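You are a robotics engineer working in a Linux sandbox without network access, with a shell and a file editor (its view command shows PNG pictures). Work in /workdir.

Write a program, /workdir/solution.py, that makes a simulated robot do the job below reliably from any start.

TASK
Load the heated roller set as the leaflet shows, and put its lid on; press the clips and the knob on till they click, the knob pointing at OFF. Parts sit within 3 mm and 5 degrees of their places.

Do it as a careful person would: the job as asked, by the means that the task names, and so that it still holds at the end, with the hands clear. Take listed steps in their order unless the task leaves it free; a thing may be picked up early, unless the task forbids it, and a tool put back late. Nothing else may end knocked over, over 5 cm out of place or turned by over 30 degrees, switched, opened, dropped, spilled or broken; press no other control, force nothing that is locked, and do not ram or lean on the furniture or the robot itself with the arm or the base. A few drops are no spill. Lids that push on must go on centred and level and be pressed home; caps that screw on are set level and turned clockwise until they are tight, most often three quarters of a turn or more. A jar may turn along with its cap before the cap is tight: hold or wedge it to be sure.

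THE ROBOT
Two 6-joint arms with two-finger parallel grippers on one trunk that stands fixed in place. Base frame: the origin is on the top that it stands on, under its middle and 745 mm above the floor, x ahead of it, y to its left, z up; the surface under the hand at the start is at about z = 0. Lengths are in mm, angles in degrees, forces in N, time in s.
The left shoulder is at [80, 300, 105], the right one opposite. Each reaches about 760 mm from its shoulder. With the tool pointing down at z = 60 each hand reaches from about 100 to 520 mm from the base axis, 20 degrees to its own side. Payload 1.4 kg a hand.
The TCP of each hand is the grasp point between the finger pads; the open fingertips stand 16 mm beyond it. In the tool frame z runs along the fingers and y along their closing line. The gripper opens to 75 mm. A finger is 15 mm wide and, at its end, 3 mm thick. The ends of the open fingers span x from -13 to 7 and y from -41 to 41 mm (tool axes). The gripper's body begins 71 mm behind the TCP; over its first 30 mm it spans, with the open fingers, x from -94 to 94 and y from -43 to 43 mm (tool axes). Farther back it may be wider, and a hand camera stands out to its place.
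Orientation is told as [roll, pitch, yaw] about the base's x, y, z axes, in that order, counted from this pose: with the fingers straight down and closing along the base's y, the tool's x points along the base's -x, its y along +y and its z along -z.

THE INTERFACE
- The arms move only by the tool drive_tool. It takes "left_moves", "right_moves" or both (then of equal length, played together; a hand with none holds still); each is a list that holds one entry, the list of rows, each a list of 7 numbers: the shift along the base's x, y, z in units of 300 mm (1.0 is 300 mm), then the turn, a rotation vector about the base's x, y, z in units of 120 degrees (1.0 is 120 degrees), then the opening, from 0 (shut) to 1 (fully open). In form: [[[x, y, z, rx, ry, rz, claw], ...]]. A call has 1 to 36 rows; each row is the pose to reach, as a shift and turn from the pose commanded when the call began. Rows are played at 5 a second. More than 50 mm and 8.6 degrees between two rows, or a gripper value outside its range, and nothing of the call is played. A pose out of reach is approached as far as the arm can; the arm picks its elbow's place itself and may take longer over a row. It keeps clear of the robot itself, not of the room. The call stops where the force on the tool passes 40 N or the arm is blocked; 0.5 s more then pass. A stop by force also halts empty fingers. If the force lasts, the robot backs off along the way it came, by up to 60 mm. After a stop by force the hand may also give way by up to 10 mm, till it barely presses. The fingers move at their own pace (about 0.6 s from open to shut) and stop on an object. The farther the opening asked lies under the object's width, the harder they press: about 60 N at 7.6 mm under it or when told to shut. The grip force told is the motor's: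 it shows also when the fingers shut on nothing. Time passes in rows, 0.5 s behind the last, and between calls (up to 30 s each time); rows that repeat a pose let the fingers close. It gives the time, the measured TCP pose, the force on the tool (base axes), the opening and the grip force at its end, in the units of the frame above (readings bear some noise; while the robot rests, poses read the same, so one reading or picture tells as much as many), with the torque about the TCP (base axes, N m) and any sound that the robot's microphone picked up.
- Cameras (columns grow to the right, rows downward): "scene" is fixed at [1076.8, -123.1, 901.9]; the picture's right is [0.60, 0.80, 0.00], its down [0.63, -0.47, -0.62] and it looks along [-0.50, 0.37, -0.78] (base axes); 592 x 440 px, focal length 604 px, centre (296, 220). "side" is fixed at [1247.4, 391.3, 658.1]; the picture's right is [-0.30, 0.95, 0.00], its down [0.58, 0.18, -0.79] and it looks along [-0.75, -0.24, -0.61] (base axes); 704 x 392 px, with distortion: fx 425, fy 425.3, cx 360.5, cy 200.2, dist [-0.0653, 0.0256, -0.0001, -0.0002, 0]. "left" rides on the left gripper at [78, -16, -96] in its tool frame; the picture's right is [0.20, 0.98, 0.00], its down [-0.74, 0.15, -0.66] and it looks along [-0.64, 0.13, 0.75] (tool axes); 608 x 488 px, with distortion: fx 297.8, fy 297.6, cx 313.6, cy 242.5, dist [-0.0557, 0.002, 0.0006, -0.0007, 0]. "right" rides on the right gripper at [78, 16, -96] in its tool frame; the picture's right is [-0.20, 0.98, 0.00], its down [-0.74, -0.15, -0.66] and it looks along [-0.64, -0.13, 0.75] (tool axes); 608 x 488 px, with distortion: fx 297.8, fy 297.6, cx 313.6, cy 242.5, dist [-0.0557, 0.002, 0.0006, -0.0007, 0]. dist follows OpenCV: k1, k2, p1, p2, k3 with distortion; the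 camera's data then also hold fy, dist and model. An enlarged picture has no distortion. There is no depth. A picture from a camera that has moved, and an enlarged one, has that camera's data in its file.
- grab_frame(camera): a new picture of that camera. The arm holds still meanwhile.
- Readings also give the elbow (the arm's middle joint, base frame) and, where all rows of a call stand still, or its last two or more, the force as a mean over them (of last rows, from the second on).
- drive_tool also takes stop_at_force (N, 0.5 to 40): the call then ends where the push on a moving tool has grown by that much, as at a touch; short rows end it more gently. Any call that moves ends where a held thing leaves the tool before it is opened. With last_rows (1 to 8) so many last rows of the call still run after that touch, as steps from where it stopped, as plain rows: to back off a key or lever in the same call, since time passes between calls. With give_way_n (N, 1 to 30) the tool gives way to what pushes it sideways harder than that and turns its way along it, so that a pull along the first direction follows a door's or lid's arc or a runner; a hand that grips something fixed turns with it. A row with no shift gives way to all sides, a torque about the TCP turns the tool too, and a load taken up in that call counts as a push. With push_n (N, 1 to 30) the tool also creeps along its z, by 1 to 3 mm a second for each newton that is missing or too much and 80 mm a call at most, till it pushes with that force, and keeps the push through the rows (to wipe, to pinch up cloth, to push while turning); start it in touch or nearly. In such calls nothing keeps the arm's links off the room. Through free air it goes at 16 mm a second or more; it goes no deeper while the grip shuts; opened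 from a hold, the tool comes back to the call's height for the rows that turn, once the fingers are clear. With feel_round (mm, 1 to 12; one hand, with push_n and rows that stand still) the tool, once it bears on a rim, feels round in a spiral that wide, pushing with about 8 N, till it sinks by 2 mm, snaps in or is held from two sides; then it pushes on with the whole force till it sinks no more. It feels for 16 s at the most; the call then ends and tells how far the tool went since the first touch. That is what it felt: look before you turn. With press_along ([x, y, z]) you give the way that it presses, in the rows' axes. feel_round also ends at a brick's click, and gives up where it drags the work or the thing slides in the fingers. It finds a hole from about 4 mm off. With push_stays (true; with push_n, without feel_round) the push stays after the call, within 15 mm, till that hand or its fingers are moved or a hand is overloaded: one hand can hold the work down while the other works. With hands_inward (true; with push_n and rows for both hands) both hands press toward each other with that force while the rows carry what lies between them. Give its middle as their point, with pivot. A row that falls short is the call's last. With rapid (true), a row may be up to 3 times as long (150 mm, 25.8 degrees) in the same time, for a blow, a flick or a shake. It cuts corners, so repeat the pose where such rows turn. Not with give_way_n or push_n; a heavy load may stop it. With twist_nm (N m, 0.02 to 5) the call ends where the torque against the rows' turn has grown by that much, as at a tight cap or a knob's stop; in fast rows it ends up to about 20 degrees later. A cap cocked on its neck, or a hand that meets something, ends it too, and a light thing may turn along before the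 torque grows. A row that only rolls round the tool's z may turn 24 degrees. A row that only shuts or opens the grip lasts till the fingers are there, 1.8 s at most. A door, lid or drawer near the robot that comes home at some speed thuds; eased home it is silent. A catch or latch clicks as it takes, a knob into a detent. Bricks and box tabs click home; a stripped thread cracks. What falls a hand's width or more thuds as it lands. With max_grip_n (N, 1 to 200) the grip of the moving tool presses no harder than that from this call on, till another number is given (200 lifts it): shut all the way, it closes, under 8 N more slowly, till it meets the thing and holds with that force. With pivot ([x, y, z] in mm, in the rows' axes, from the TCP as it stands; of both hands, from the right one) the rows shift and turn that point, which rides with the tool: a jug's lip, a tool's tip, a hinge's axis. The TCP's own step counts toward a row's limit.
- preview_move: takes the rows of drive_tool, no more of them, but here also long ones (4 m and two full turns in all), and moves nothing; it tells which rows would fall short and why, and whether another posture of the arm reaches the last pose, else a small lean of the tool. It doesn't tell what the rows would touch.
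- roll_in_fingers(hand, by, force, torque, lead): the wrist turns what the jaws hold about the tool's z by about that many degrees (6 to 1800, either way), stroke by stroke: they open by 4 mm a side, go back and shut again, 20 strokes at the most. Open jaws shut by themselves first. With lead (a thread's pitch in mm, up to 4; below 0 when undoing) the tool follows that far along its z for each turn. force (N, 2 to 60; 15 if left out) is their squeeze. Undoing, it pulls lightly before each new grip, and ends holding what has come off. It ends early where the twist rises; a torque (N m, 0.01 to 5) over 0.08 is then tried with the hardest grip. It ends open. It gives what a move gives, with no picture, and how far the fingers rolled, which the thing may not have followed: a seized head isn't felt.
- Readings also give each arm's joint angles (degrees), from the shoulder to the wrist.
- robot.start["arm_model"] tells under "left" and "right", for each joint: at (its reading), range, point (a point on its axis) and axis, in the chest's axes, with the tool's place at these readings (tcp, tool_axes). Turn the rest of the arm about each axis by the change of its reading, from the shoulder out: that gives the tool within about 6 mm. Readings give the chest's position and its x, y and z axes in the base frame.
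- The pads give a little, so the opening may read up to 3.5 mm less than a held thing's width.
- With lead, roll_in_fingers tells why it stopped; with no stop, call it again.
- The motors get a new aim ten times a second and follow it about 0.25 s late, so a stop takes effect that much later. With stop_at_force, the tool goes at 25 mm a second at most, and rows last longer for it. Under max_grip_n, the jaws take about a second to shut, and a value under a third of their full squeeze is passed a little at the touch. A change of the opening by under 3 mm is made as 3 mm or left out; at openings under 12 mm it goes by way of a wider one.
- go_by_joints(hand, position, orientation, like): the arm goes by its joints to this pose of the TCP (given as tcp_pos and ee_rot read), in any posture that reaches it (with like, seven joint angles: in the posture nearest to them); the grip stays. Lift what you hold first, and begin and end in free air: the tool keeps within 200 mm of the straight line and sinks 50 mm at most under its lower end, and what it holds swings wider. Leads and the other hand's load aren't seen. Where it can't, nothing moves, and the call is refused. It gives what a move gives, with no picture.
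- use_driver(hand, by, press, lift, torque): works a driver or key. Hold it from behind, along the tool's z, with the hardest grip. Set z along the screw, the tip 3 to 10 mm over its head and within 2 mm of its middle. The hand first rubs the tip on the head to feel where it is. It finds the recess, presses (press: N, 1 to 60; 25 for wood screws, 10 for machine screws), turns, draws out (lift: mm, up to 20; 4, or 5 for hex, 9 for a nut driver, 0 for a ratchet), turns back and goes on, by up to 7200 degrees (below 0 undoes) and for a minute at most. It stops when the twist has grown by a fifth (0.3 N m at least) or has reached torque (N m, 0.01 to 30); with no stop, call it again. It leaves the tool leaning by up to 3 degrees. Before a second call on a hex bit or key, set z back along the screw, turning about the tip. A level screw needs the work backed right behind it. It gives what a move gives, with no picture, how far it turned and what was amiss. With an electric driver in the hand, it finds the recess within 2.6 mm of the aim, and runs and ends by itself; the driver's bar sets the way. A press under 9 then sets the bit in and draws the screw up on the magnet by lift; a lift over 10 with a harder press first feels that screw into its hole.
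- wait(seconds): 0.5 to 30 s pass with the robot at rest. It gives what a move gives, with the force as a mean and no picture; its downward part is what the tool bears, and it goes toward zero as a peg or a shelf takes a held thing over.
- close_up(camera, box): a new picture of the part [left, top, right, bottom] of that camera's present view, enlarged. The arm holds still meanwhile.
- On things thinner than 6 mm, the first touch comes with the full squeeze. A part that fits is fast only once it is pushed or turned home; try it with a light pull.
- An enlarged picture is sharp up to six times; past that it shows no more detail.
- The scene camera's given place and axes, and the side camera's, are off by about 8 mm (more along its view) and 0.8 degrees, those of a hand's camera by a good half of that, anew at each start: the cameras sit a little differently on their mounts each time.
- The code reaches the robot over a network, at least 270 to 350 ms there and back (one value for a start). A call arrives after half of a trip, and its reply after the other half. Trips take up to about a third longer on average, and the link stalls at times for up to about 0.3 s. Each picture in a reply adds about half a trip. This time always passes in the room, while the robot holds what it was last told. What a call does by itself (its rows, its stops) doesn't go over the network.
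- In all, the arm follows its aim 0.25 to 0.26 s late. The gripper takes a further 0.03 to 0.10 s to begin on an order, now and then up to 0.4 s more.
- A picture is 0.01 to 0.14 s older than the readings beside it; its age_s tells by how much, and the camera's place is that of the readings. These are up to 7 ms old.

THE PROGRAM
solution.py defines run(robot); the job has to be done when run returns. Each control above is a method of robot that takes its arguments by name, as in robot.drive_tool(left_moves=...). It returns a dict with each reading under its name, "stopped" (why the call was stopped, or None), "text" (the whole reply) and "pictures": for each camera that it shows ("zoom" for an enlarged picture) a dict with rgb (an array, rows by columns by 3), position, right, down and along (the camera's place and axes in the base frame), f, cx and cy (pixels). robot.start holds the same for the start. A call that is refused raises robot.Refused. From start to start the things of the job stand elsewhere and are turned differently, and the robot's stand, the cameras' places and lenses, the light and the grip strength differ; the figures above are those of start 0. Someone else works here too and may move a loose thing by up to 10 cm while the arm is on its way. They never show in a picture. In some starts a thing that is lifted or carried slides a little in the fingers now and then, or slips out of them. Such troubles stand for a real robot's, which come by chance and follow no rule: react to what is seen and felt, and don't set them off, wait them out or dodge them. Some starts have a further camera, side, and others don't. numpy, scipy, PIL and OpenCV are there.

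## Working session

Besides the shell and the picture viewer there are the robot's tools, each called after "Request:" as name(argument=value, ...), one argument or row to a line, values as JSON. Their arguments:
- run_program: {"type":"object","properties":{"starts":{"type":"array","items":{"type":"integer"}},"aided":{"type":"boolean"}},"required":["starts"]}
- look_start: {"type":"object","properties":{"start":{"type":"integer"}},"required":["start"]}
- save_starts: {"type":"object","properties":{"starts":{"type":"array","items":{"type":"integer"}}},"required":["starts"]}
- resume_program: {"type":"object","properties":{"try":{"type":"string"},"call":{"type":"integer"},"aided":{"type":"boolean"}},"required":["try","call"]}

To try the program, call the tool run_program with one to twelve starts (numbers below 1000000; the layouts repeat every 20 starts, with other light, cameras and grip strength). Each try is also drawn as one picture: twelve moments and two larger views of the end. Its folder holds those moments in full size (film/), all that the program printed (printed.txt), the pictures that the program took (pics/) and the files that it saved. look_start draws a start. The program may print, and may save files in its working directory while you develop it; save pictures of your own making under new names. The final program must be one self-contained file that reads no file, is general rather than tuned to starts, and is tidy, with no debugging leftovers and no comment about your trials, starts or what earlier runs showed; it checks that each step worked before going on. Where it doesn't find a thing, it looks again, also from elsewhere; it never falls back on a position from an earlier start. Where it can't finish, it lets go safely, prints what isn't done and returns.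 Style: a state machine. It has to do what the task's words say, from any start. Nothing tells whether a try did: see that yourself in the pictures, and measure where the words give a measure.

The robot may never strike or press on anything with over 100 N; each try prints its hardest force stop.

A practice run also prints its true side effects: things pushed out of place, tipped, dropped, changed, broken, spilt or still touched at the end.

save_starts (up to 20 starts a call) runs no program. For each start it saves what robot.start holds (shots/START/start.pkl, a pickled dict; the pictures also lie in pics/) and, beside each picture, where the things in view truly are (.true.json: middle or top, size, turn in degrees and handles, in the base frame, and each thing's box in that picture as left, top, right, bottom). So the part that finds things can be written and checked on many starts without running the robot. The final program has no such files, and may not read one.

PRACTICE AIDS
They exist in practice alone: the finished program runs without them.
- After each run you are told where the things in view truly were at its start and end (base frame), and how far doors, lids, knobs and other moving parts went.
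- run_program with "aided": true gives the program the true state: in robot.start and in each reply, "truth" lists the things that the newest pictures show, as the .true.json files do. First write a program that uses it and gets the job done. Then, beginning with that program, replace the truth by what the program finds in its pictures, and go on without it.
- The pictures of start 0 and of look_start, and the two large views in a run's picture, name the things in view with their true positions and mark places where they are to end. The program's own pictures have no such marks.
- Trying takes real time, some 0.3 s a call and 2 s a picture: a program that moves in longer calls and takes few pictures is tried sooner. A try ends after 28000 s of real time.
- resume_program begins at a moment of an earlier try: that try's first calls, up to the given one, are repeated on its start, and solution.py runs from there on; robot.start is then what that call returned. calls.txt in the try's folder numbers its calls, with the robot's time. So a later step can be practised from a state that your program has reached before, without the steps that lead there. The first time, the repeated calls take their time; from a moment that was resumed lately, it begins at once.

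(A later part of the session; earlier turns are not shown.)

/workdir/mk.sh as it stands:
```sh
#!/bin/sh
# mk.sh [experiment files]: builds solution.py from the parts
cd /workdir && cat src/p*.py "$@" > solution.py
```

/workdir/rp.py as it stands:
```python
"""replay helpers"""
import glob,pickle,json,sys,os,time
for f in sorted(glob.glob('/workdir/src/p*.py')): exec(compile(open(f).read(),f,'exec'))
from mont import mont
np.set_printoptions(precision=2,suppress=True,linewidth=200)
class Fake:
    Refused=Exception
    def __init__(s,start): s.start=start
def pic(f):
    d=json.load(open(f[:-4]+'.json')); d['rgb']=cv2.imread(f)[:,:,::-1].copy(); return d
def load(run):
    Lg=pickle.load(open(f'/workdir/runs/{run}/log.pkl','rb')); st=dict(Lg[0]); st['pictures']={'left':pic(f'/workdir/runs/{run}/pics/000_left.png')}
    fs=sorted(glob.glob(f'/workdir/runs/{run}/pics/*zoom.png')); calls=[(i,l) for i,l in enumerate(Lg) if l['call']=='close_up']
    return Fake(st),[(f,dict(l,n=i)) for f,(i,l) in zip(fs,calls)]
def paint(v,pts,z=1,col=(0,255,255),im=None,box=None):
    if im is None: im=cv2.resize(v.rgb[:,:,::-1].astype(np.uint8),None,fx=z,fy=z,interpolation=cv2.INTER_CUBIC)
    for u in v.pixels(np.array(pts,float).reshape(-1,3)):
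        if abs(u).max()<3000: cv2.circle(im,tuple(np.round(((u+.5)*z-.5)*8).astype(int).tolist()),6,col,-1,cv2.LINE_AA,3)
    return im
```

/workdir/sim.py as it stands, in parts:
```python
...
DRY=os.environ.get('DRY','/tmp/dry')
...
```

```bash
cd /workdir && grep -n "HMOVE\|PMOVE" sim.py | head; cat > bg.sh <<'EOF'
#!/bin/sh
# bg.sh: mock runs listed in /tmp/bg_list (name start ENV...), one at a time, low priority
while read n s rest; do
  env $rest OMP_NUM_THREADS=1 OPENBLAS_NUM_THREADS=1 DRY=/tmp/dry$n timeout 1500 nice -n 19 python3 sim.py $s exp/log.py > /tmp/m_$n.txt 2>&1
  rm -rf /tmp/dry$n
done < /tmp/bg_list
EOF
chmod +x bg.sh; df -h /tmp /workdir | cat; free -g | cat
```

```text
27:        if os.environ.get('HMOVE'):
28:            d=np.array([*map(float,os.environ['HMOVE'].split(',')),0]); s.H.place=s.H.place+d; s.C.x[33:35]+=d[:2]
29:        if os.environ.get('PMOVE'):
30:            k,x,y=map(int,os.environ['PMOVE'].split(',')); s.parts[k].place=s.parts[k].place+[x,y,0]
Filesystem      Size  Used Avail Use% Mounted on
/dev/vda        252G  6.8G   75G   9% /
/dev/vda        252G  6.8G   75G   9% /
               total        used        free      shared  buff/cache   available
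Mem:               3           0           2           0           0           3
Swap:              0           0           0
```

```bash
cd /workdir && cat > /tmp/bg_list <<'EOF'
h1 7 HMOVE=30,0
h2 7 HMOVE=21,21
h3 13 HMOVE=-21,21
h4 7 HMOVE=-30,0
h5 13 HMOVE=-21,-21
h6 13 HMOVE=0,-30
h7 11 HMOVE=21,-21
h8 13 HMOVE=0,30
p1 2 PMOVE=15,0,-30
p2 5 PMOVE=14,30,0
p3 8 PMOVE=16,30,0
p4 12 PMOVE=16,0,-30
p5 14 PMOVE=17,30,0
p6 16 PMOVE=17,0,30
p7 17 PMOVE=17,0,-30
p8 18 PMOVE=12,0,-30
p9 19 PMOVE=15,30,0
p10 11 PMOVE=17,21,21
p11 1 PMOVE=3,0,-30
p12 6 PMOVE=11,-21,-21
EOF
(setsid nohup ./bg.sh > /dev/null 2>&1 &); ./mk.sh exp/log.py exp/e31.py; rm -rf src_035; cp -r src src_035; sleep 45; ps aux | grep sim.py | head -3; python3 -m py_compile solution.py && echo ok
```

```text
agent     4221  0.0  0.0   4320  2592 ?        S    08:56   0:00 grep sim.py
ok
```

```bash
cd /workdir && ps aux | head -30 | cut -c1-150; tail -3 /tmp/m_h1.txt; ls /tmp/m_h* /tmp/m_p* 2>/dev/null
```

```text
USER       PID %CPU %MEM    VSZ   RSS TTY      STAT START   TIME COMMAND
root         1  0.9  0.3  65596 13164 ?        S<Ll 07:48   0:40 /process_api --firecracker-init --addr 0.0.0.0:2024 --max-ws-buffer-size 32768 --bloc
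root         2  0.0  0.0      0     0 ?        S    07:48   0:00 [kthreadd]
root         3  0.0  0.0      0     0 ?        S    07:48   0:00 [pool_workqueue_release]
root         4  0.0  0.0      0     0 ?        I<   07:48   0:00 [kworker/R-rcu_gp]
root         5  0.0  0.0      0     0 ?        I<   07:48   0:00 [kworker/R-sync_wq]
root         6  0.0  0.0      0     0 ?        I<   07:48   0:00 [kworker/R-kvfree_rcu_reclaim]
root         7  0.0  0.0      0     0 ?        I<   07:48   0:00 [kworker/R-slub_flushwq]
root         8  0.0  0.0      0     0 ?        I<   07:48   0:00 [kworker/R-netns]
root        10  0.0  0.0      0     0 ?        I<   07:48   0:00 [kworker/0:0H-kblockd]
root        13  0.0  0.0      0     0 ?        I<   07:48   0:00 [kworker/R-mm_percpu_wq]
root        14  0.0  0.0      0     0 ?        S    07:48   0:00 [ksoftirqd/0]
root        15  0.0  0.0      0     0 ?        I    07:48   0:00 [rcu_preempt]
root        16  0.0  0.0      0     0 ?        S    07:48   0:00 [rcu_exp_par_gp_kthread_worker/0]
root        17  0.0  0.0      0     0 ?        S    07:48   0:00 [rcu_exp_gp_kthread_worker]
root        18  0.0  0.0      0     0 ?        S    07:48   0:00 [migration/0]
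root        19  0.0  0.0      0     0 ?        I<   07:48   0:00 [kworker/R-vmap_drain]
root        20  0.0  0.0      0     0 ?        I<   07:48   0:00 [kworker/R-vmap_drain_helpers]
root        21  0.0  0.0      0     0 ?        S    07:48   0:00 [cpuhp/0]
root        22  0.0  0.0      0     0 ?        S    07:48   0:00 [cpuhp/1]
root        23  0.0  0.0      0     0 ?        S    07:48   0:00 [migration/1]
root        24  0.0  0.0      0     0 ?        S    07:48   0:00 [ksoftirqd/1]
root        26  0.0  0.0      0     0 ?        I<   07:48   0:00 [kworker/1:0H-kblockd]
root        27  0.0  0.0      0     0 ?        S    07:48   0:00 [kdevtmpfs]
root        28  0.0  0.0      0     0 ?        I<   07:48   0:00 [kworker/R-inet_frag_wq]
root        29  0.0  0.0      0     0 ?        I    07:48   0:00 [rcu_tasks_kthread]
root        30  0.0  0.0      0     0 ?        I    07:48   0:00 [rcu_tasks_rude_kthread]
root        31  0.0  0.0      0     0 ?        I<   07:48   0:00 [kworker/R-cgroup_pidlist_destroy]
root        32  0.0  0.0      0     0 ?        S    07:48   0:00 [kauditd]
root        33  0.0  0.0      0     0 ?        S<   07:48   0:00 [pr/ttyS0]tail: cannot open '/tmp/m_h1.txt' for reading: No such file or directory
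```

```bash
cd /workdir && which setsid nohup nice timeout; ls -la bg.sh; cat bg.sh; cat /tmp/bg_list | head -3; timeout 5 ./bg.sh; ls /tmp/m_h*
```

```text
/bin/nohup
/bin/nice
/bin/timeout
-rwxr-xr-x 1 agent agent 307 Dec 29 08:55 bg.sh
#!/bin/sh
# bg.sh: mock runs listed in /tmp/bg_list (name start ENV...), one at a time, low priority
while read n s rest; do
  env $rest OMP_NUM_THREADS=1 OPENBLAS_NUM_THREADS=1 DRY=/tmp/dry$n timeout 1500 nice -n 19 python3 sim.py $s exp/log.py > /tmp/m_$n.txt 2>&1
  rm -rf /tmp/dry$n
done < /tmp/bg_list
h1 7 HMOVE=30,0
h2 7 HMOVE=21,21
h3 13 HMOVE=-21,21
/tmp/m_h1.txtwhich: no setsid in (/usr/local/sbin:/usr/local/bin:/usr/sbin:/usr/bin:/sbin:/bin)
```

```bash
cd /workdir && pkill -f sim.py; (nohup ./bg.sh > /dev/null 2>&1 &); sleep 40; ps aux | grep sim.py | cut -c1-150 | head -3
```

```text
agent     4288  0.0  0.0   7696  3212 ?        S    08:57   0:00 timeout 1500 nice -n 19 python3 sim.py 7 exp/log.py
agent     4292  0.0  0.0   4320  2608 ?        S    08:57   0:00 grep sim.py
```

Request:
run_program(
  starts=[0,1,2,3,5,6,7,9,10,11,104,112],
  aided=true,
)

```text
start 0: the program ran to its end; ended at 1850 s after 782 calls; force stops 0; side effects: none; picture: runs/035_start0/film.png
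truly, at the start (base frame, mm): roller heater middle [552.0, 121.0, 53.0], turned -179.0 degrees; large roller middle [345.0, 258.0, 40.0], turned -179.0 degrees; large roller middle [280.0, 191.0, 40.0], turned -179.0 degrees; large roller middle [215.0, 124.0, 40.0], turned -179.0 degrees; roller lid middle [827.0, 166.0, 57.0], turned -89.0 degrees; large roller middle [348.0, 60.0, 40.0], turned -179.0 degrees; medium roller middle [279.0, 257.0, 40.0], turned -179.0 degrees; medium roller middle [214.0, 190.0, 40.0], turned -179.0 degrees; medium roller middle [347.0, 126.0, 40.0], turned -179.0 degrees; medium roller middle [282.0, 59.0, 40.0], turned -179.0 degrees; small roller middle [213.0, 256.0, 40.0], turned -179.0 degrees; small roller middle [346.0, 192.0, 40.0], turned -179.0 degrees; small roller middle [281.0, 125.0, 40.0], turned -179.0 degrees; small roller middle [217.0, 58.0, 40.0], turned -179.0 degrees; roller clip middle [670.0, 268.0, 27.0], turned -174.0 degrees; roller clip middle [610.0, 267.0, 27.0], turned 173.0 degrees
truly, at the end (base frame, mm): roller heater middle [552.0, 121.0, 53.0], turned -179.0 degrees; large roller middle [670.0, 71.0, 82.0], turned -168.0 degrees; large roller middle [514.0, 68.0, 82.0], turned -39.0 degrees; large roller middle [565.0, 70.0, 82.0], turned -113.0 degrees; roller lid middle [590.0, 121.0, 99.0], turned 1.0 degrees; large roller middle [617.0, 71.0, 82.0], turned 149.0 degrees; medium roller middle [668.0, 123.0, 82.0], turned -125.0 degrees; medium roller middle [512.0, 121.0, 82.0], turned -116.0 degrees; medium roller middle [617.0, 122.0, 82.0], turned -151.0 degrees; medium roller middle [564.0, 122.0, 82.0], turned 149.0 degrees; small roller middle [564.0, 173.0, 82.0], turned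 106.0 degrees; small roller middle [511.0, 173.0, 82.0], turned 47.0 degrees; small roller middle [668.0, 175.0, 82.0], turned -158.0 degrees; small roller middle [615.0, 174.0, 82.0], turned -120.0 degrees; roller clip middle [436.0, 47.0, 69.0], turned -179.0 degrees; roller clip middle [435.0, 81.0, 69.0], turned 2.0 degrees
t 1849.7 troubles ['((0, 0), (2, 180))', 'things are not where they were', 'the arm was stopped: stopped in row 11 (left', 'the arm was stopped: stopped in row 4 (left ', 'left 0']

start 1: the program ran to its end; ended at 1232 s after 607 calls; force stops 0; side effects: none; picture: runs/035_start1/film.png
truly, at the start (base frame, mm): roller heater middle [553.0, 137.0, 53.0], turned 180.0 degrees; large roller middle [349.0, 278.0, 40.0], turned 180.0 degrees; large roller middle [283.0, 213.0, 40.0], turned 180.0 degrees; large roller middle [216.0, 147.0, 40.0], turned 180.0 degrees; roller lid middle [829.0, 175.0, 57.0], turned -90.0 degrees; large roller middle [348.0, 80.0, 40.0], turned 180.0 degrees; medium roller middle [283.0, 279.0, 40.0], turned 180.0 degrees; medium roller middle [217.0, 213.0, 40.0], turned 180.0 degrees; medium roller middle [348.0, 146.0, 40.0], turned 180.0 degrees; medium roller middle [282.0, 81.0, 40.0], turned 180.0 degrees; small roller middle [217.0, 279.0, 40.0], turned 180.0 degrees; small roller middle [349.0, 212.0, 40.0], turned 180.0 degrees; small roller middle [282.0, 147.0, 40.0], turned 180.0 degrees; small roller middle [216.0, 81.0, 40.0], turned 180.0 degrees; roller clip middle [674.0, 281.0, 27.0], turned -175.0 degrees; roller clip middle [614.0, 281.0, 27.0], turned 172.0 degrees
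truly, at the end (base frame, mm): roller heater middle [553.0, 137.0, 53.0], turned 180.0 degrees; large roller middle [670.0, 84.0, 82.0], turned -172.0 degrees; large roller middle [617.0, 84.0, 82.0], turned 134.0 degrees; large roller middle [513.0, 84.0, 82.0], turned -128.0 degrees; roller lid middle [590.0, 136.0, 99.0], turned 0.0 degrees; large roller middle [565.0, 84.0, 82.0], turned 139.0 degrees; medium roller middle [565.0, 137.0, 82.0], turned 148.0 degrees; medium roller middle [669.0, 136.0, 82.0], turned 124.0 degrees; medium roller middle [514.0, 137.0, 82.0], turned 155.0 degrees; medium roller middle [617.0, 136.0, 82.0], turned -105.0 degrees; small roller middle [514.0, 190.0, 82.0], turned -122.0 degrees; small roller middle [566.0, 188.0, 82.0], turned -169.0 degrees; small roller middle [670.0, 188.0, 82.0], turned -171.0 degrees; small roller middle [618.0, 188.0, 82.0], turned -147.0 degrees; roller clip middle [436.0, 168.0, 69.0], turned -179.0 degrees; roller clip middle [435.0, 134.0, 69.0], turned -179.0 degrees
t 1232.1 troubles ['((1, 90),)', 'left 0']

start 2: the program ran to its end; ended at 1528 s after 636 calls; force stops 0; side effects: none; picture: runs/035_start2/film.png
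truly, at the start (base frame, mm): roller heater middle [548.0, 119.0, 53.0], turned 180.0 degrees; large roller middle [343.0, 260.0, 40.0], turned 180.0 degrees; large roller middle [277.0, 194.0, 40.0], turned 180.0 degrees; large roller middle [211.0, 129.0, 40.0], turned 180.0 degrees; roller lid middle [823.0, 159.0, 57.0], turned -90.0 degrees; large roller middle [343.0, 62.0, 40.0], turned 180.0 degrees; medium roller middle [277.0, 260.0, 40.0], turned 180.0 degrees; medium roller middle [211.0, 195.0, 40.0], turned 180.0 degrees; medium roller middle [343.0, 128.0, 40.0], turned 180.0 degrees; medium roller middle [277.0, 62.0, 40.0], turned 180.0 degrees; small roller middle [211.0, 261.0, 40.0], turned 180.0 degrees; small roller middle [343.0, 194.0, 40.0], turned 180.0 degrees; small roller middle [277.0, 128.0, 40.0], turned 180.0 degrees; small roller middle [211.0, 63.0, 40.0], turned 180.0 degrees; roller clip middle [668.0, 264.0, 27.0], turned -175.0 degrees; roller clip middle [608.0, 264.0, 27.0], turned 172.0 degrees
truly, at the end (base frame, mm): roller heater middle [548.0, 119.0, 53.0], turned 180.0 degrees; large roller middle [664.0, 67.0, 82.0], turned -158.0 degrees; large roller middle [559.0, 68.0, 82.0], turned 155.0 degrees; large roller middle [611.0, 67.0, 82.0], turned -126.0 degrees; roller lid middle [584.0, 119.0, 99.0], turned 0.0 degrees; large roller middle [508.0, 67.0, 82.0], turned 149.0 degrees; medium roller middle [663.0, 119.0, 82.0], turned -121.0 degrees; medium roller middle [508.0, 120.0, 82.0], turned -113.0 degrees; medium roller middle [559.0, 120.0, 82.0], turned -124.0 degrees; medium roller middle [612.0, 119.0, 82.0], turned 156.0 degrees; small roller middle [508.0, 172.0, 82.0], turned 106.0 degrees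; small roller middle [560.0, 172.0, 82.0], turned -176.0 degrees; small roller middle [664.0, 171.0, 82.0], turned -169.0 degrees; small roller middle [611.0, 171.0, 82.0], turned -136.0 degrees; roller clip middle [430.0, 116.0, 69.0], turned 180.0 degrees; roller clip middle [430.0, 82.0, 69.0], turned 180.0 degrees
t 1527.6 troubles ['((0, -90),)', 'things are not where they were', 'things are not where they were', 'things are not where they were', 'the arm was stopped: stopped in row 7 (left ', 'left 0']

start 3: the program ran to its end; ended at 1339 s after 616 calls; force stops 0; side effects: none; picture: runs/035_start3/film.png
truly, at the start (base frame, mm): roller heater middle [549.0, 124.0, 53.0], turned -179.0 degrees; large roller middle [342.0, 260.0, 40.0], turned -179.0 degrees; large roller middle [277.0, 193.0, 40.0], turned -179.0 degrees; large roller middle [212.0, 126.0, 40.0], turned -179.0 degrees; roller lid middle [823.0, 168.0, 57.0], turned -89.0 degrees; large roller middle [345.0, 62.0, 40.0], turned -179.0 degrees; medium roller middle [276.0, 259.0, 40.0], turned -179.0 degrees; medium roller middle [211.0, 192.0, 40.0], turned -179.0 degrees; medium roller middle [344.0, 128.0, 40.0], turned -179.0 degrees; medium roller middle [279.0, 61.0, 40.0], turned -179.0 degrees; small roller middle [210.0, 258.0, 40.0], turned -179.0 degrees; small roller middle [343.0, 194.0, 40.0], turned -179.0 degrees; small roller middle [278.0, 127.0, 40.0], turned -179.0 degrees; small roller middle [213.0, 60.0, 40.0], turned -179.0 degrees; roller clip middle [666.0, 271.0, 27.0], turned -174.0 degrees; roller clip middle [606.0, 270.0, 27.0], turned 173.0 degrees
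truly, at the end (base frame, mm): roller heater middle [549.0, 124.0, 53.0], turned -179.0 degrees; large roller middle [666.0, 73.0, 82.0], turned -167.0 degrees; large roller middle [615.0, 73.0, 82.0], turned -125.0 degrees; large roller middle [510.0, 71.0, 82.0], turned -122.0 degrees; roller lid middle [587.0, 123.0, 99.0], turned 1.0 degrees; large roller middle [562.0, 72.0, 82.0], turned 146.0 degrees; medium roller middle [665.0, 126.0, 82.0], turned -115.0 degrees; medium roller middle [613.0, 125.0, 82.0], turned -120.0 degrees; medium roller middle [509.0, 123.0, 82.0], turned 175.0 degrees; medium roller middle [561.0, 124.0, 82.0], turned -129.0 degrees; small roller middle [508.0, 175.0, 82.0], turned -97.0 degrees; small roller middle [561.0, 176.0, 82.0], turned -178.0 degrees; small roller middle [612.0, 177.0, 82.0], turned -157.0 degrees; small roller middle [664.0, 178.0, 82.0], turned -149.0 degrees; roller clip middle [431.0, 151.0, 69.0], turned 1.0 degrees; roller clip middle [432.0, 83.0, 69.0], turned -179.0 degrees
t 1338.4 troubles ['((1, 135), (3, 180))', 'things are not where they were', 'left 0']

start 5: the program ran to its end; ended at 1520 s after 707 calls; force stops 0; side effects: none; picture: runs/035_start5/film.png
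truly, at the start (base frame, mm): roller heater middle [544.0, 125.0, 53.0], turned 179.0 degrees; large roller middle [341.0, 268.0, 40.0], turned 179.0 degrees; large roller middle [274.0, 203.0, 40.0], turned 179.0 degrees; large roller middle [208.0, 138.0, 40.0], turned 179.0 degrees; roller lid middle [820.0, 162.0, 57.0], turned -91.0 degrees; large roller middle [339.0, 70.0, 40.0], turned 179.0 degrees; medium roller middle [275.0, 269.0, 40.0], turned 179.0 degrees; medium roller middle [208.0, 204.0, 40.0], turned 179.0 degrees; medium roller middle [339.0, 136.0, 40.0], turned 179.0 degrees; medium roller middle [273.0, 71.0, 40.0], turned 179.0 degrees; small roller middle [209.0, 270.0, 40.0], turned 179.0 degrees; small roller middle [340.0, 202.0, 40.0], turned 179.0 degrees; small roller middle [274.0, 137.0, 40.0], turned 179.0 degrees; small roller middle [207.0, 72.0, 40.0], turned 179.0 degrees; roller clip middle [666.0, 269.0, 27.0], turned -176.0 degrees; roller clip middle [606.0, 269.0, 27.0], turned 171.0 degrees
truly, at the end (base frame, mm): roller heater middle [544.0, 125.0, 53.0], turned 179.0 degrees; large roller middle [660.0, 72.0, 82.0], turned -132.0 degrees; large roller middle [503.0, 73.0, 82.0], turned 147.0 degrees; large roller middle [608.0, 73.0, 82.0], turned -120.0 degrees; roller lid middle [583.0, 123.0, 99.0], turned -1.0 degrees; large roller middle [556.0, 73.0, 82.0], turned 141.0 degrees; medium roller middle [661.0, 123.0, 82.0], turned -125.0 degrees; medium roller middle [608.0, 124.0, 82.0], turned -119.0 degrees; medium roller middle [505.0, 126.0, 82.0], turned 169.0 degrees; medium roller middle [557.0, 125.0, 82.0], turned -128.0 degrees; small roller middle [505.0, 178.0, 82.0], turned -125.0 degrees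; small roller middle [557.0, 177.0, 82.0], turned -170.0 degrees; small roller middle [661.0, 176.0, 82.0], turned -155.0 degrees; small roller middle [609.0, 177.0, 82.0], turned -132.0 degrees; roller clip middle [426.0, 89.0, 69.0], turned 179.0 degrees; roller clip middle [427.0, 157.0, 69.0], turned 179.0 degrees
t 1520.2 troubles ['((0, 90), (2, -45))', 'things are not where they were', 'the hand does not come to its place', 'things are not where they were', 'the arm was stopped: stopped in row 1 (left ', 'left 0']

start 6: the program ran to its end; ended at 1305 s after 608 calls; force stops 0; side effects: none; picture: runs/035_start6/film.png
truly, at the start (base frame, mm): roller heater middle [546.0, 123.0, 53.0], turned 178.0 degrees; large roller middle [346.0, 269.0, 40.0], turned 178.0 degrees; large roller middle [278.0, 206.0, 40.0], turned 178.0 degrees; large roller middle [210.0, 142.0, 40.0], turned 178.0 degrees; roller lid middle [822.0, 154.0, 57.0], turned -92.0 degrees; large roller middle [339.0, 72.0, 40.0], turned 178.0 degrees; medium roller middle [280.0, 272.0, 40.0], turned 178.0 degrees; medium roller middle [212.0, 208.0, 40.0], turned 178.0 degrees; medium roller middle [341.0, 137.0, 40.0], turned 178.0 degrees; medium roller middle [273.0, 74.0, 40.0], turned 178.0 degrees; small roller middle [214.0, 274.0, 40.0], turned 178.0 degrees; small roller middle [344.0, 203.0, 40.0], turned 178.0 degrees; small roller middle [276.0, 140.0, 40.0], turned 178.0 degrees; small roller middle [207.0, 76.0, 40.0], turned 178.0 degrees; roller clip middle [671.0, 264.0, 27.0], turned -177.0 degrees; roller clip middle [611.0, 266.0, 27.0], turned 170.0 degrees
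truly, at the end (base frame, mm): roller heater middle [546.0, 123.0, 53.0], turned 178.0 degrees; large roller middle [660.0, 67.0, 82.0], turned 152.0 degrees; large roller middle [556.0, 70.0, 82.0], turned 145.0 degrees; large roller middle [505.0, 72.0, 82.0], turned 93.0 degrees; roller lid middle [583.0, 121.0, 99.0], turned -2.0 degrees; large roller middle [609.0, 69.0, 82.0], turned 148.0 degrees; medium roller middle [662.0, 119.0, 82.0], turned -128.0 degrees; medium roller middle [506.0, 124.0, 82.0], turned -124.0 degrees; medium roller middle [610.0, 121.0, 82.0], turned -117.0 degrees; medium roller middle [558.0, 122.0, 82.0], turned 149.0 degrees; small roller middle [507.0, 176.0, 82.0], turned 99.0 degrees; small roller middle [559.0, 175.0, 82.0], turned -168.0 degrees; small roller middle [612.0, 172.0, 82.0], turned -165.0 degrees; small roller middle [664.0, 171.0, 82.0], turned -140.0 degrees; roller clip middle [428.0, 123.0, 69.0], turned 179.0 degrees; roller clip middle [427.0, 89.0, 69.0], turned 179.0 degrees
t 1305.0 troubles ['((0, 180),)', 'the arm was stopped: stopped in row 8 (left ', 'left 0']

start 7: the program ran to its end; ended at 1187 s after 574 calls; force stops 4, the hardest at 40 N; side effects: none; picture: runs/035_start7/film.png
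truly, at the start (base frame, mm): roller heater middle [551.0, 112.0, 53.0], turned 180.0 degrees; large roller middle [347.0, 253.0, 40.0], turned 180.0 degrees; large roller middle [280.0, 187.0, 40.0], turned 180.0 degrees; large roller middle [214.0, 121.0, 40.0], turned 180.0 degrees; roller lid middle [826.0, 151.0, 57.0], turned -90.0 degrees; large roller middle [346.0, 55.0, 40.0], turned 180.0 degrees; medium roller middle [281.0, 253.0, 40.0], turned 180.0 degrees; medium roller middle [214.0, 187.0, 40.0], turned 180.0 degrees; medium roller middle [346.0, 121.0, 40.0], turned 180.0 degrees; medium roller middle [280.0, 55.0, 40.0], turned 180.0 degrees; small roller middle [215.0, 253.0, 40.0], turned 180.0 degrees; small roller middle [346.0, 187.0, 40.0], turned 180.0 degrees; small roller middle [280.0, 121.0, 40.0], turned 180.0 degrees; small roller middle [214.0, 55.0, 40.0], turned 180.0 degrees; roller clip middle [672.0, 257.0, 27.0], turned -175.0 degrees; roller clip middle [612.0, 257.0, 27.0], turned 172.0 degrees
truly, at the end (base frame, mm): roller heater middle [551.0, 112.0, 53.0], turned 180.0 degrees; large roller middle [667.0, 59.0, 82.0], turned -160.0 degrees; large roller middle [563.0, 60.0, 82.0], turned 134.0 degrees; large roller middle [511.0, 60.0, 82.0], turned -123.0 degrees; roller lid middle [588.0, 112.0, 99.0], turned 0.0 degrees; large roller middle [614.0, 60.0, 82.0], turned 134.0 degrees; medium roller middle [667.0, 112.0, 82.0], turned -125.0 degrees; medium roller middle [511.0, 112.0, 82.0], turned -103.0 degrees; medium roller middle [615.0, 112.0, 82.0], turned -132.0 degrees; medium roller middle [563.0, 112.0, 82.0], turned 141.0 degrees; small roller middle [511.0, 164.0, 82.0], turned -100.0 degrees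; small roller middle [563.0, 164.0, 82.0], turned -176.0 degrees; small roller middle [615.0, 163.0, 82.0], turned -154.0 degrees; small roller middle [667.0, 164.0, 82.0], turned -139.0 degrees; roller clip middle [433.0, 142.0, 69.0], turned -180.0 degrees; roller clip middle [433.0, 108.0, 69.0], turned -180.0 degrees
t 1186.4 troubles ['((1, -100),)', 'the arm was stopped: stopped in row 3 (left ', 'the arm was stopped: stopped in row 2 (left ', 'the arm was stopped: stopped in row 8 (left ', 'the arm was stopped: stopped in row 4 (left ', 'left 0']

start 9: the program ran to its end; ended at 1315 s after 618 calls; force stops 0; side effects: none; picture: runs/035_start9/film.png
truly, at the start (base frame, mm): roller heater middle [544.0, 128.0, 53.0], turned 179.0 degrees; large roller middle [341.0, 272.0, 40.0], turned 179.0 degrees; large roller middle [274.0, 207.0, 40.0], turned 179.0 degrees; large roller middle [207.0, 142.0, 40.0], turned 179.0 degrees; roller lid middle [819.0, 163.0, 57.0], turned -91.0 degrees; large roller middle [337.0, 74.0, 40.0], turned 179.0 degrees; medium roller middle [275.0, 273.0, 40.0], turned 179.0 degrees; medium roller middle [208.0, 208.0, 40.0], turned 179.0 degrees; medium roller middle [339.0, 140.0, 40.0], turned 179.0 degrees; medium roller middle [272.0, 75.0, 40.0], turned 179.0 degrees; small roller middle [209.0, 274.0, 40.0], turned 179.0 degrees; small roller middle [340.0, 206.0, 40.0], turned 179.0 degrees; small roller middle [273.0, 141.0, 40.0], turned 179.0 degrees; small roller middle [206.0, 76.0, 40.0], turned 179.0 degrees; roller clip middle [666.0, 271.0, 27.0], turned -176.0 degrees; roller clip middle [606.0, 272.0, 27.0], turned 171.0 degrees
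truly, at the end (base frame, mm): roller heater middle [544.0, 128.0, 53.0], turned 179.0 degrees; large roller middle [659.0, 74.0, 82.0], turned -165.0 degrees; large roller middle [607.0, 75.0, 82.0], turned 146.0 degrees; large roller middle [502.0, 77.0, 82.0], turned 92.0 degrees; roller lid middle [580.0, 128.0, 99.0], turned -1.0 degrees; large roller middle [554.0, 76.0, 82.0], turned 147.0 degrees; medium roller middle [660.0, 126.0, 82.0], turned -124.0 degrees; medium roller middle [504.0, 130.0, 82.0], turned -113.0 degrees; medium roller middle [607.0, 128.0, 82.0], turned -119.0 degrees; medium roller middle [555.0, 128.0, 82.0], turned -165.0 degrees; small roller middle [505.0, 181.0, 82.0], turned -108.0 degrees; small roller middle [609.0, 179.0, 82.0], turned -172.0 degrees; small roller middle [660.0, 178.0, 82.0], turned -153.0 degrees; small roller middle [557.0, 181.0, 82.0], turned -136.0 degrees; roller clip middle [425.0, 126.0, 69.0], turned 180.0 degrees; roller clip middle [425.0, 92.0, 69.0], turned 179.0 degrees
t 1315.0 troubles ['((0, 45),)', 'things are not where they were', 'things are not where they were', 'left 0']

start 10: the program ran to its end; ended at 1146 s after 556 calls; force stops 0; side effects: none; picture: runs/035_start10/film.png
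truly, at the start (base frame, mm): roller heater middle [554.0, 125.0, 53.0], turned -179.0 degrees; large roller middle [347.0, 262.0, 40.0], turned -179.0 degrees; large roller middle [282.0, 195.0, 40.0], turned -179.0 degrees; large roller middle [216.0, 128.0, 40.0], turned -179.0 degrees; roller lid middle [828.0, 169.0, 57.0], turned -89.0 degrees; large roller middle [349.0, 64.0, 40.0], turned -179.0 degrees; medium roller middle [281.0, 261.0, 40.0], turned -179.0 degrees; medium roller middle [216.0, 194.0, 40.0], turned -179.0 degrees; medium roller middle [348.0, 130.0, 40.0], turned -179.0 degrees; medium roller middle [283.0, 63.0, 40.0], turned -179.0 degrees; small roller middle [215.0, 260.0, 40.0], turned -179.0 degrees; small roller middle [347.0, 196.0, 40.0], turned -179.0 degrees; small roller middle [282.0, 129.0, 40.0], turned -179.0 degrees; small roller middle [217.0, 62.0, 40.0], turned -179.0 degrees; roller clip middle [671.0, 271.0, 27.0], turned -174.0 degrees; roller clip middle [611.0, 271.0, 27.0], turned 173.0 degrees
truly, at the end (base frame, mm): roller heater middle [554.0, 125.0, 53.0], turned -179.0 degrees; large roller middle [670.0, 75.0, 82.0], turned -168.0 degrees; large roller middle [515.0, 73.0, 82.0], turned -171.0 degrees; large roller middle [566.0, 73.0, 82.0], turned -129.0 degrees; roller lid middle [592.0, 127.0, 99.0], turned 1.0 degrees; large roller middle [619.0, 74.0, 82.0], turned 149.0 degrees; medium roller middle [669.0, 126.0, 82.0], turned -111.0 degrees; medium roller middle [514.0, 124.0, 82.0], turned -119.0 degrees; medium roller middle [617.0, 126.0, 82.0], turned -123.0 degrees; medium roller middle [566.0, 125.0, 82.0], turned 138.0 degrees; small roller middle [513.0, 177.0, 82.0], turned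 -137.0 degrees; small roller middle [565.0, 177.0, 82.0], turned 170.0 degrees; small roller middle [669.0, 178.0, 82.0], turned -170.0 degrees; small roller middle [617.0, 178.0, 82.0], turned -127.0 degrees; roller clip middle [435.0, 153.0, 69.0], turned -178.0 degrees; roller clip middle [436.0, 119.0, 69.0], turned -179.0 degrees
t 1145.9 troubles ['((3, -90),)', 'the hand does not come to its place', 'things are not where they were', 'left 0']

start 11: the program ran to its end; ended at 1500 s after 708 calls; force stops 0; side effects: none; picture: runs/035_start11/film.png
truly, at the start (base frame, mm): roller heater middle [552.0, 132.0, 53.0], turned 178.0 degrees; large roller middle [351.0, 277.0, 40.0], turned 178.0 degrees; large roller middle [283.0, 213.0, 40.0], turned 178.0 degrees; large roller middle [215.0, 149.0, 40.0], turned 178.0 degrees; roller lid middle [828.0, 164.0, 57.0], turned -92.0 degrees; large roller middle [345.0, 79.0, 40.0], turned 178.0 degrees; medium roller middle [285.0, 279.0, 40.0], turned 178.0 degrees; medium roller middle [217.0, 215.0, 40.0], turned 178.0 degrees; medium roller middle [347.0, 145.0, 40.0], turned 178.0 degrees; medium roller middle [279.0, 81.0, 40.0], turned 178.0 degrees; small roller middle [219.0, 280.0, 40.0], turned 178.0 degrees; small roller middle [349.0, 211.0, 40.0], turned 178.0 degrees; small roller middle [281.0, 147.0, 40.0], turned 178.0 degrees; small roller middle [213.0, 83.0, 40.0], turned 178.0 degrees; roller clip middle [676.0, 273.0, 27.0], turned -177.0 degrees; roller clip middle [616.0, 275.0, 27.0], turned 170.0 degrees
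truly, at the end (base frame, mm): roller heater middle [552.0, 132.0, 53.0], turned 178.0 degrees; large roller middle [666.0, 76.0, 82.0], turned -157.0 degrees; large roller middle [562.0, 79.0, 82.0], turned 141.0 degrees; large roller middle [511.0, 81.0, 82.0], turned -123.0 degrees; roller lid middle [589.0, 131.0, 99.0], turned -2.0 degrees; large roller middle [615.0, 78.0, 82.0], turned 142.0 degrees; medium roller middle [615.0, 130.0, 82.0], turned 167.0 degrees; medium roller middle [668.0, 129.0, 82.0], turned 125.0 degrees; medium roller middle [512.0, 133.0, 82.0], turned -169.0 degrees; medium roller middle [564.0, 131.0, 82.0], turned -114.0 degrees; small roller middle [513.0, 185.0, 82.0], turned 143.0 degrees; small roller middle [565.0, 184.0, 82.0], turned 168.0 degrees; small roller middle [669.0, 180.0, 82.0], turned -179.0 degrees; small roller middle [617.0, 182.0, 82.0], turned -148.0 degrees; roller clip middle [434.0, 131.0, 69.0], turned 178.0 degrees; roller clip middle [435.0, 165.0, 69.0], turned 179.0 degrees
t 1499.5 troubles ['((2, 90),)', 'things are not where they were', 'left 0']

start 104: the program ran to its end; ended at 1109 s after 529 calls; force stops 0; side effects: none; picture: runs/035_start104/film.png
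truly, at the start (base frame, mm): roller heater middle [553.0, 117.0, 53.0], turned -178.0 degrees; large roller middle [343.0, 249.0, 40.0], turned -178.0 degrees; large roller middle [280.0, 180.0, 40.0], turned -178.0 degrees; large roller middle [216.0, 112.0, 40.0], turned -178.0 degrees; roller lid middle [827.0, 167.0, 57.0], turned -88.0 degrees; large roller middle [351.0, 51.0, 40.0], turned -178.0 degrees; medium roller middle [277.0, 246.0, 40.0], turned -178.0 degrees; medium roller middle [214.0, 178.0, 40.0], turned -178.0 degrees; medium roller middle [348.0, 117.0, 40.0], turned -178.0 degrees; medium roller middle [285.0, 48.0, 40.0], turned -178.0 degrees; small roller middle [211.0, 244.0, 40.0], turned -178.0 degrees; small roller middle [346.0, 183.0, 40.0], turned -178.0 degrees; small roller middle [282.0, 114.0, 40.0], turned -178.0 degrees; small roller middle [219.0, 46.0, 40.0], turned -178.0 degrees; roller clip middle [668.0, 266.0, 27.0], turned -173.0 degrees; roller clip middle [608.0, 264.0, 27.0], turned 174.0 degrees
truly, at the end (base frame, mm): roller heater middle [553.0, 117.0, 53.0], turned -178.0 degrees; large roller middle [672.0, 69.0, 82.0], turned -136.0 degrees; large roller middle [515.0, 64.0, 82.0], turned 136.0 degrees; large roller middle [619.0, 68.0, 82.0], turned -126.0 degrees; roller lid middle [590.0, 117.0, 99.0], turned 2.0 degrees; large roller middle [567.0, 66.0, 82.0], turned 126.0 degrees; medium roller middle [669.0, 121.0, 82.0], turned -122.0 degrees; medium roller middle [513.0, 115.0, 82.0], turned -117.0 degrees; medium roller middle [617.0, 119.0, 82.0], turned -122.0 degrees; medium roller middle [565.0, 117.0, 82.0], turned 172.0 degrees; small roller middle [511.0, 167.0, 82.0], turned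 118.0 degrees; small roller middle [563.0, 169.0, 82.0], turned -179.0 degrees; small roller middle [667.0, 173.0, 82.0], turned -158.0 degrees; small roller middle [615.0, 171.0, 82.0], turned -127.0 degrees; roller clip middle [434.0, 142.0, 69.0], turned -177.0 degrees; roller clip middle [436.0, 108.0, 69.0], turned -177.0 degrees
t 1109.3 troubles ['()', 'left 0']

start 112: the program ran to its end; ended at 1069 s after 523 calls; force stops 0; side effects: none; picture: runs/035_start112/film.png
truly, at the start (base frame, mm): roller heater middle [548.0, 119.0, 53.0], turned -179.0 degrees; large roller middle [341.0, 256.0, 40.0], turned -179.0 degrees; large roller middle [276.0, 190.0, 40.0], turned -179.0 degrees; large roller middle [211.0, 123.0, 40.0], turned -179.0 degrees; roller lid middle [823.0, 162.0, 57.0], turned -89.0 degrees; large roller middle [344.0, 58.0, 40.0], turned -179.0 degrees; medium roller middle [275.0, 256.0, 40.0], turned -179.0 degrees; medium roller middle [210.0, 189.0, 40.0], turned -179.0 degrees; medium roller middle [343.0, 124.0, 40.0], turned -179.0 degrees; medium roller middle [278.0, 58.0, 40.0], turned -179.0 degrees; small roller middle [209.0, 255.0, 40.0], turned -179.0 degrees; small roller middle [342.0, 190.0, 40.0], turned -179.0 degrees; small roller middle [277.0, 124.0, 40.0], turned -179.0 degrees; small roller middle [212.0, 57.0, 40.0], turned -179.0 degrees; roller clip middle [666.0, 265.0, 27.0], turned -174.0 degrees; roller clip middle [606.0, 265.0, 27.0], turned 173.0 degrees
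truly, at the end (base frame, mm): roller heater middle [548.0, 119.0, 53.0], turned -179.0 degrees; large roller middle [665.0, 68.0, 82.0], turned 161.0 degrees; large roller middle [612.0, 68.0, 82.0], turned -112.0 degrees; large roller middle [508.0, 66.0, 82.0], turned -128.0 degrees; roller lid middle [586.0, 119.0, 99.0], turned 1.0 degrees; large roller middle [561.0, 67.0, 82.0], turned 127.0 degrees; medium roller middle [663.0, 121.0, 82.0], turned -123.0 degrees; medium roller middle [560.0, 119.0, 82.0], turned -117.0 degrees; medium roller middle [612.0, 120.0, 82.0], turned -111.0 degrees; medium roller middle [508.0, 119.0, 82.0], turned -128.0 degrees; small roller middle [507.0, 171.0, 82.0], turned -124.0 degrees; small roller middle [560.0, 170.0, 82.0], turned -169.0 degrees; small roller middle [664.0, 172.0, 82.0], turned -165.0 degrees; small roller middle [612.0, 171.0, 82.0], turned -138.0 degrees; roller clip middle [430.0, 147.0, 69.0], turned -179.0 degrees; roller clip middle [430.0, 113.0, 69.0], turned -180.0 degrees
t 1068.6 troubles ['()', 'left 0']
```

```bash
cd /workdir; python3 fin.py 035 2>&1 | cut -c1-200; for n in h1 h2 h3 h4 h5 h6 h7 h8 p1 p2 p3 p4 p5 p6 p7 p8 p9 p10 p11 p12; do echo "$n: $(tail -2 /tmp/m_$n.txt 2>/dev/null | tr '\n' ' ' | cut -c1-260)"; done; ps aux | grep sim.py | wc -l
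```

```text
start0 large n4 xy1.1 z0.0 t0|medium n4 xy1.0 z0.0 t0|small n4 xy0.9 z0.0 t0|clip n2 xy0.7 z0.0 t0 yaw1|knob none|lid n1 xy0.7 z0.0 t0 yaw0
start1 large n4 xy1.4 z0.0 t0|medium n4 xy1.0 z0.0 t0|small n4 xy1.4 z0.0 t0|clip n2 xy1.4 z0.0 t0 yaw1|knob none|lid n1 xy1.4 z0.0 t0 yaw0
start10 large n4 xy0.9 z0.0 t0|medium n4 xy1.4 z0.0 t0|small n4 xy1.0 z0.0 t0|clip n2 xy0.5 z0.0 t0 yaw1|knob none|lid n1 xy1.3 z0.0 t0 yaw0
start104 large n4 xy1.3 z0.0 t0|medium n4 xy0.6 z0.0 t0|small n4 xy0.6 z0.0 t0|clip n2 xy1.2 z0.0 t0 yaw1|knob none|lid n1 xy1.6 z0.0 t0 yaw0
start11 large n4 xy0.9 z0.0 t0|medium n4 xy1.1 z0.0 t0|small n4 xy0.9 z0.0 t0|clip n2 xy1.1 z0.0 t0 yaw1|knob none|lid n1 xy1.0 z0.0 t0 yaw0
start112 large n4 xy1.0 z0.0 t0|medium n4 xy1.0 z0.0 t0|small n4 xy1.5 z0.0 t0|clip n2 xy0.5 z0.0 t0 yaw1|knob none|lid n1 xy0.7 z0.0 t0 yaw0
start2 large n4 xy1.4 z0.0 t0|medium n4 xy1.4 z0.0 t0|small n4 xy1.0 z0.0 t0|clip n2 xy1.0 z0.0 t0 yaw0|knob none|lid n1 xy2.0 z0.0 t0 yaw0
start3 large n4 xy1.1 z0.0 t0|medium n4 xy0.3 z0.0 t0|small n4 xy0.9 z0.0 t0|clip n2 xy1.1 z0.0 t0 yaw0|knob none|lid n1 xy1.7 z0.0 t0 yaw0
start5 large n4 xy1.4 z0.0 t0|medium n4 xy1.0 z0.0 t0|small n4 xy1.1 z0.0 t0|clip n2 xy0.6 z0.0 t0 yaw0|knob none|lid n1 xy1.7 z0.0 t0 yaw0
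start6 large n4 xy0.9 z0.0 t0|medium n4 xy0.6 z0.0 t0|small n4 xy0.9 z0.0 t0|clip n2 xy0.3 z0.0 t0 yaw1|knob none|lid n1 xy1.2 z0.0 t0 yaw0
start7 large n4 xy1.0 z0.0 t0|medium n4 xy0.0 z0.0 t0|small n4 xy1.0 z0.0 t0|clip n2 xy0.0 z0.0 t0 yaw0|knob none|lid n1 xy1.0 z0.0 t0 yaw0
start9 large n4 xy1.1 z0.0 t0|medium n4 xy1.5 z0.0 t0|small n4 xy1.2 z0.0 t0|clip n2 xy1.0 z0.0 t0 yaw1|knob none|lid n1 xy2.1 z0.0 t0 yaw0
h1: t 791.5999999999998 troubles ['the large roller is not on its seat', 'no large roller was found', 'no large roller was found', 'no large roller was found', 'no large roller was found', 'no large roller was found', 'no large roller was found', 'no large roller 
h2:   look #704   at [215.1 252.2 142.9] lean 12 heading -55   look #706 due seen at [533.8 139.1 205.3] lean 44 heading -0 
h3: t 838.4000000000003 troubles ['left 0'] sim time 838 pics 136 calls 451 cpu 95 
h4: t 964.4000000000005 troubles ['left 0'] sim time 964 pics 187 calls 548 cpu 124 
h5: t 841.1000000000001 troubles ['left 0'] sim time 841 pics 136 calls 453 cpu 104 
h6: t 833.7500000000002 troubles ['left 0'] sim time 834 pics 135 calls 447 cpu 83 
h7: t 1595.0999999999947 troubles ['the heater is not where it was', 'the heater is not where it was', 'left 1'] sim time 1595 pics 213 calls 792 cpu 364 
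h8: t 923.0000000000002 troubles ['left 0'] sim time 923 pics 145 calls 490 cpu 106 
p1: t 873.5 troubles ['left 0'] sim time 874 pics 143 calls 470 cpu 83 
p2: t 873.9500000000003 troubles ['left 0'] sim time 874 pics 140 calls 470 cpu 91 
p3: t 858.2000000000002 troubles ['left 0'] sim time 858 pics 141 calls 462 cpu 82 
p4: t 909.6000000000001 troubles ['left 0'] sim time 910 pics 146 calls 489 cpu 82 
p5: t 948.7999999999997 troubles ['things are not where they were', 'left 0'] sim time 949 pics 147 calls 492 cpu 114 
p6: t 835.25 troubles ['left 0'] sim time 835 pics 137 calls 451 cpu 76 
p7: t 839.8500000000001 troubles ['left 0'] sim time 840 pics 140 calls 456 cpu 85 
p8: t 865.0 troubles ['left 0'] sim time 865 pics 140 calls 463 cpu 91 
p9: t 840.3000000000003 troubles ['left 0'] sim time 840 pics 136 calls 453 cpu 99 
p10: t 915.0 troubles ['left 0'] sim time 915 pics 148 calls 483 cpu 112 
p11: t 841.4500000000002 troubles ['left 0'] sim time 841 pics 137 calls 451 cpu 91 
p12: t 799.7000000000003 troubles ['left 0'] sim time 800 pics 133 calls 432 cpu 89 
1
```

```bash
cd /workdir && cat tr2.sh; for s in 0 2 5 6 7; do echo "=== $s"; grep -n -B3 -A1 "stopped in row" runs/035_start$s/trace.txt | cut -c1-260; done
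```

```text
#!/bin/sh
# tr2.sh run [n]: short view of a trace
grep -vE '^    (fit|settled)|look #|seated|pushed|SOUND|\] (choose|carry|align|insert|release|press|verify)$|inserted release' runs/$1/trace.txt | cut -c1-${3:-250} | head -${2:-60}
=== 0
112-    settled 1.0
113-[128 320s] grasp
114-[130 325s] carry
115:STOPPED 131 stopped in row 11 (left hand): the held thing left the tool; the commanded pose is now the measured one
116:carry: the arm was stopped: stopped in row 11 (left hand): the held thing left the tool; the commanded pose is now the measured one
117-[131 329s] recover
--
196-[231 587s] approach
197-  look #233  seen at [342.3  68.5  66.7] lean 26 heading 61
198-    settled 3.4
199:STOPPED 237 stopped in row 4 (left hand): the arm was blocked; the commanded pose is now the measured one
200:approach: the arm was stopped: stopped in row 4 (left hand): the arm was blocked; the commanded pose is now the measured one
201-[237 603s] recover
=== 2
219-  look #224   at [277.5  62.8  62.6] lean 48 heading 11
220-    settled 1.5
221-[225 674s] grasp
222:STOPPED 227 stopped in row 7 (left hand): the held thing left the tool; the commanded pose is now the measured one
223:grasp: the arm was stopped: stopped in row 7 (left hand): the held thing left the tool; the commanded pose is now the measured one
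224-[227 679s] recover
=== 5
373-seated clip True [-0.4  0.2 -1.4] [ 0.2 -0.5  0.1]
374-    settled 0.6
375-SOUND 393 snap
376:STOPPED 394 stopped in row 1 (left hand): the arm was blocked; the commanded pose is now the measured one
377:press: the arm was stopped: stopped in row 1 (left hand): the arm was blocked; the commanded pose is now the measured one
378-[394 868s] recover
=== 6
521-[537 1129s] grasp
522-[539 1133s] carry
523-[539 1133s] set_down
524:STOPPED 540 stopped in row 8 (left hand): the held thing left the tool; the commanded pose is now the measured one
525:set_down: the arm was stopped: stopped in row 8 (left hand): the held thing left the tool; the commanded pose is now the measured one
526-[540 1136s] recover
=== 7
15-  look #26   at [304.9 237.9 145. ] lean 0 heading 153
16-  look #28 due seen at [225. 242. 145.] lean 0 heading 70
17-found [('Clip', array([536., 250.,  28.]), False), ('Clip', array([474., 249.,  25.]), False), ('Clip', array([659., 246.,  25.]), False), ('Clip', array([592., 248.,  26.]), False)]
18:STOPPED 30 stopped in row 3 (left hand): the force on the tool passed its limit at 40 N (the readings are from after the stop); the commanded pose is now the measured one
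19:provoke the arm was stopped: stopped in row 3 (left hand): the force on the tool passed its limit at 40 N (the readings are from after the stop); the commanded pose is now the measured one
20-[30 98s] choose
21-[30 98s] approach
22:STOPPED 31 stopped in row 2 (left hand): the force on the tool passed its limit at 40 N (the readings are from after the stop); the commanded pose is now the measured one
23:approach: the arm was stopped: stopped in row 2 (left hand): the force on the tool passed its limit at 40 N (the readings are from after the stop); the commanded pose is now the measured one
24-[31 99s] recover
25:STOPPED 33 stopped in row 8 (left hand): the force on the tool passed its limit at 40 N (the readings are from after the stop); the commanded pose is now the measured one
26:recover: the arm was stopped: stopped in row 8 (left hand): the force on the tool passed its limit at 40 N (the readings are from after the stop); the commanded pose is now the measured one
27-[33 103s] recover
28-[35 106s] search
29:STOPPED 36 stopped in row 4 (left hand): the force on the tool passed its limit at 40 N (the readings are from after the stop); the commanded pose is now the measured one
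30:search: the arm was stopped: stopped in row 4 (left hand): the force on the tool passed its limit at 40 N (the readings are from after the stop); the commanded pose is now the measured one
31-[36 108s] recover
```

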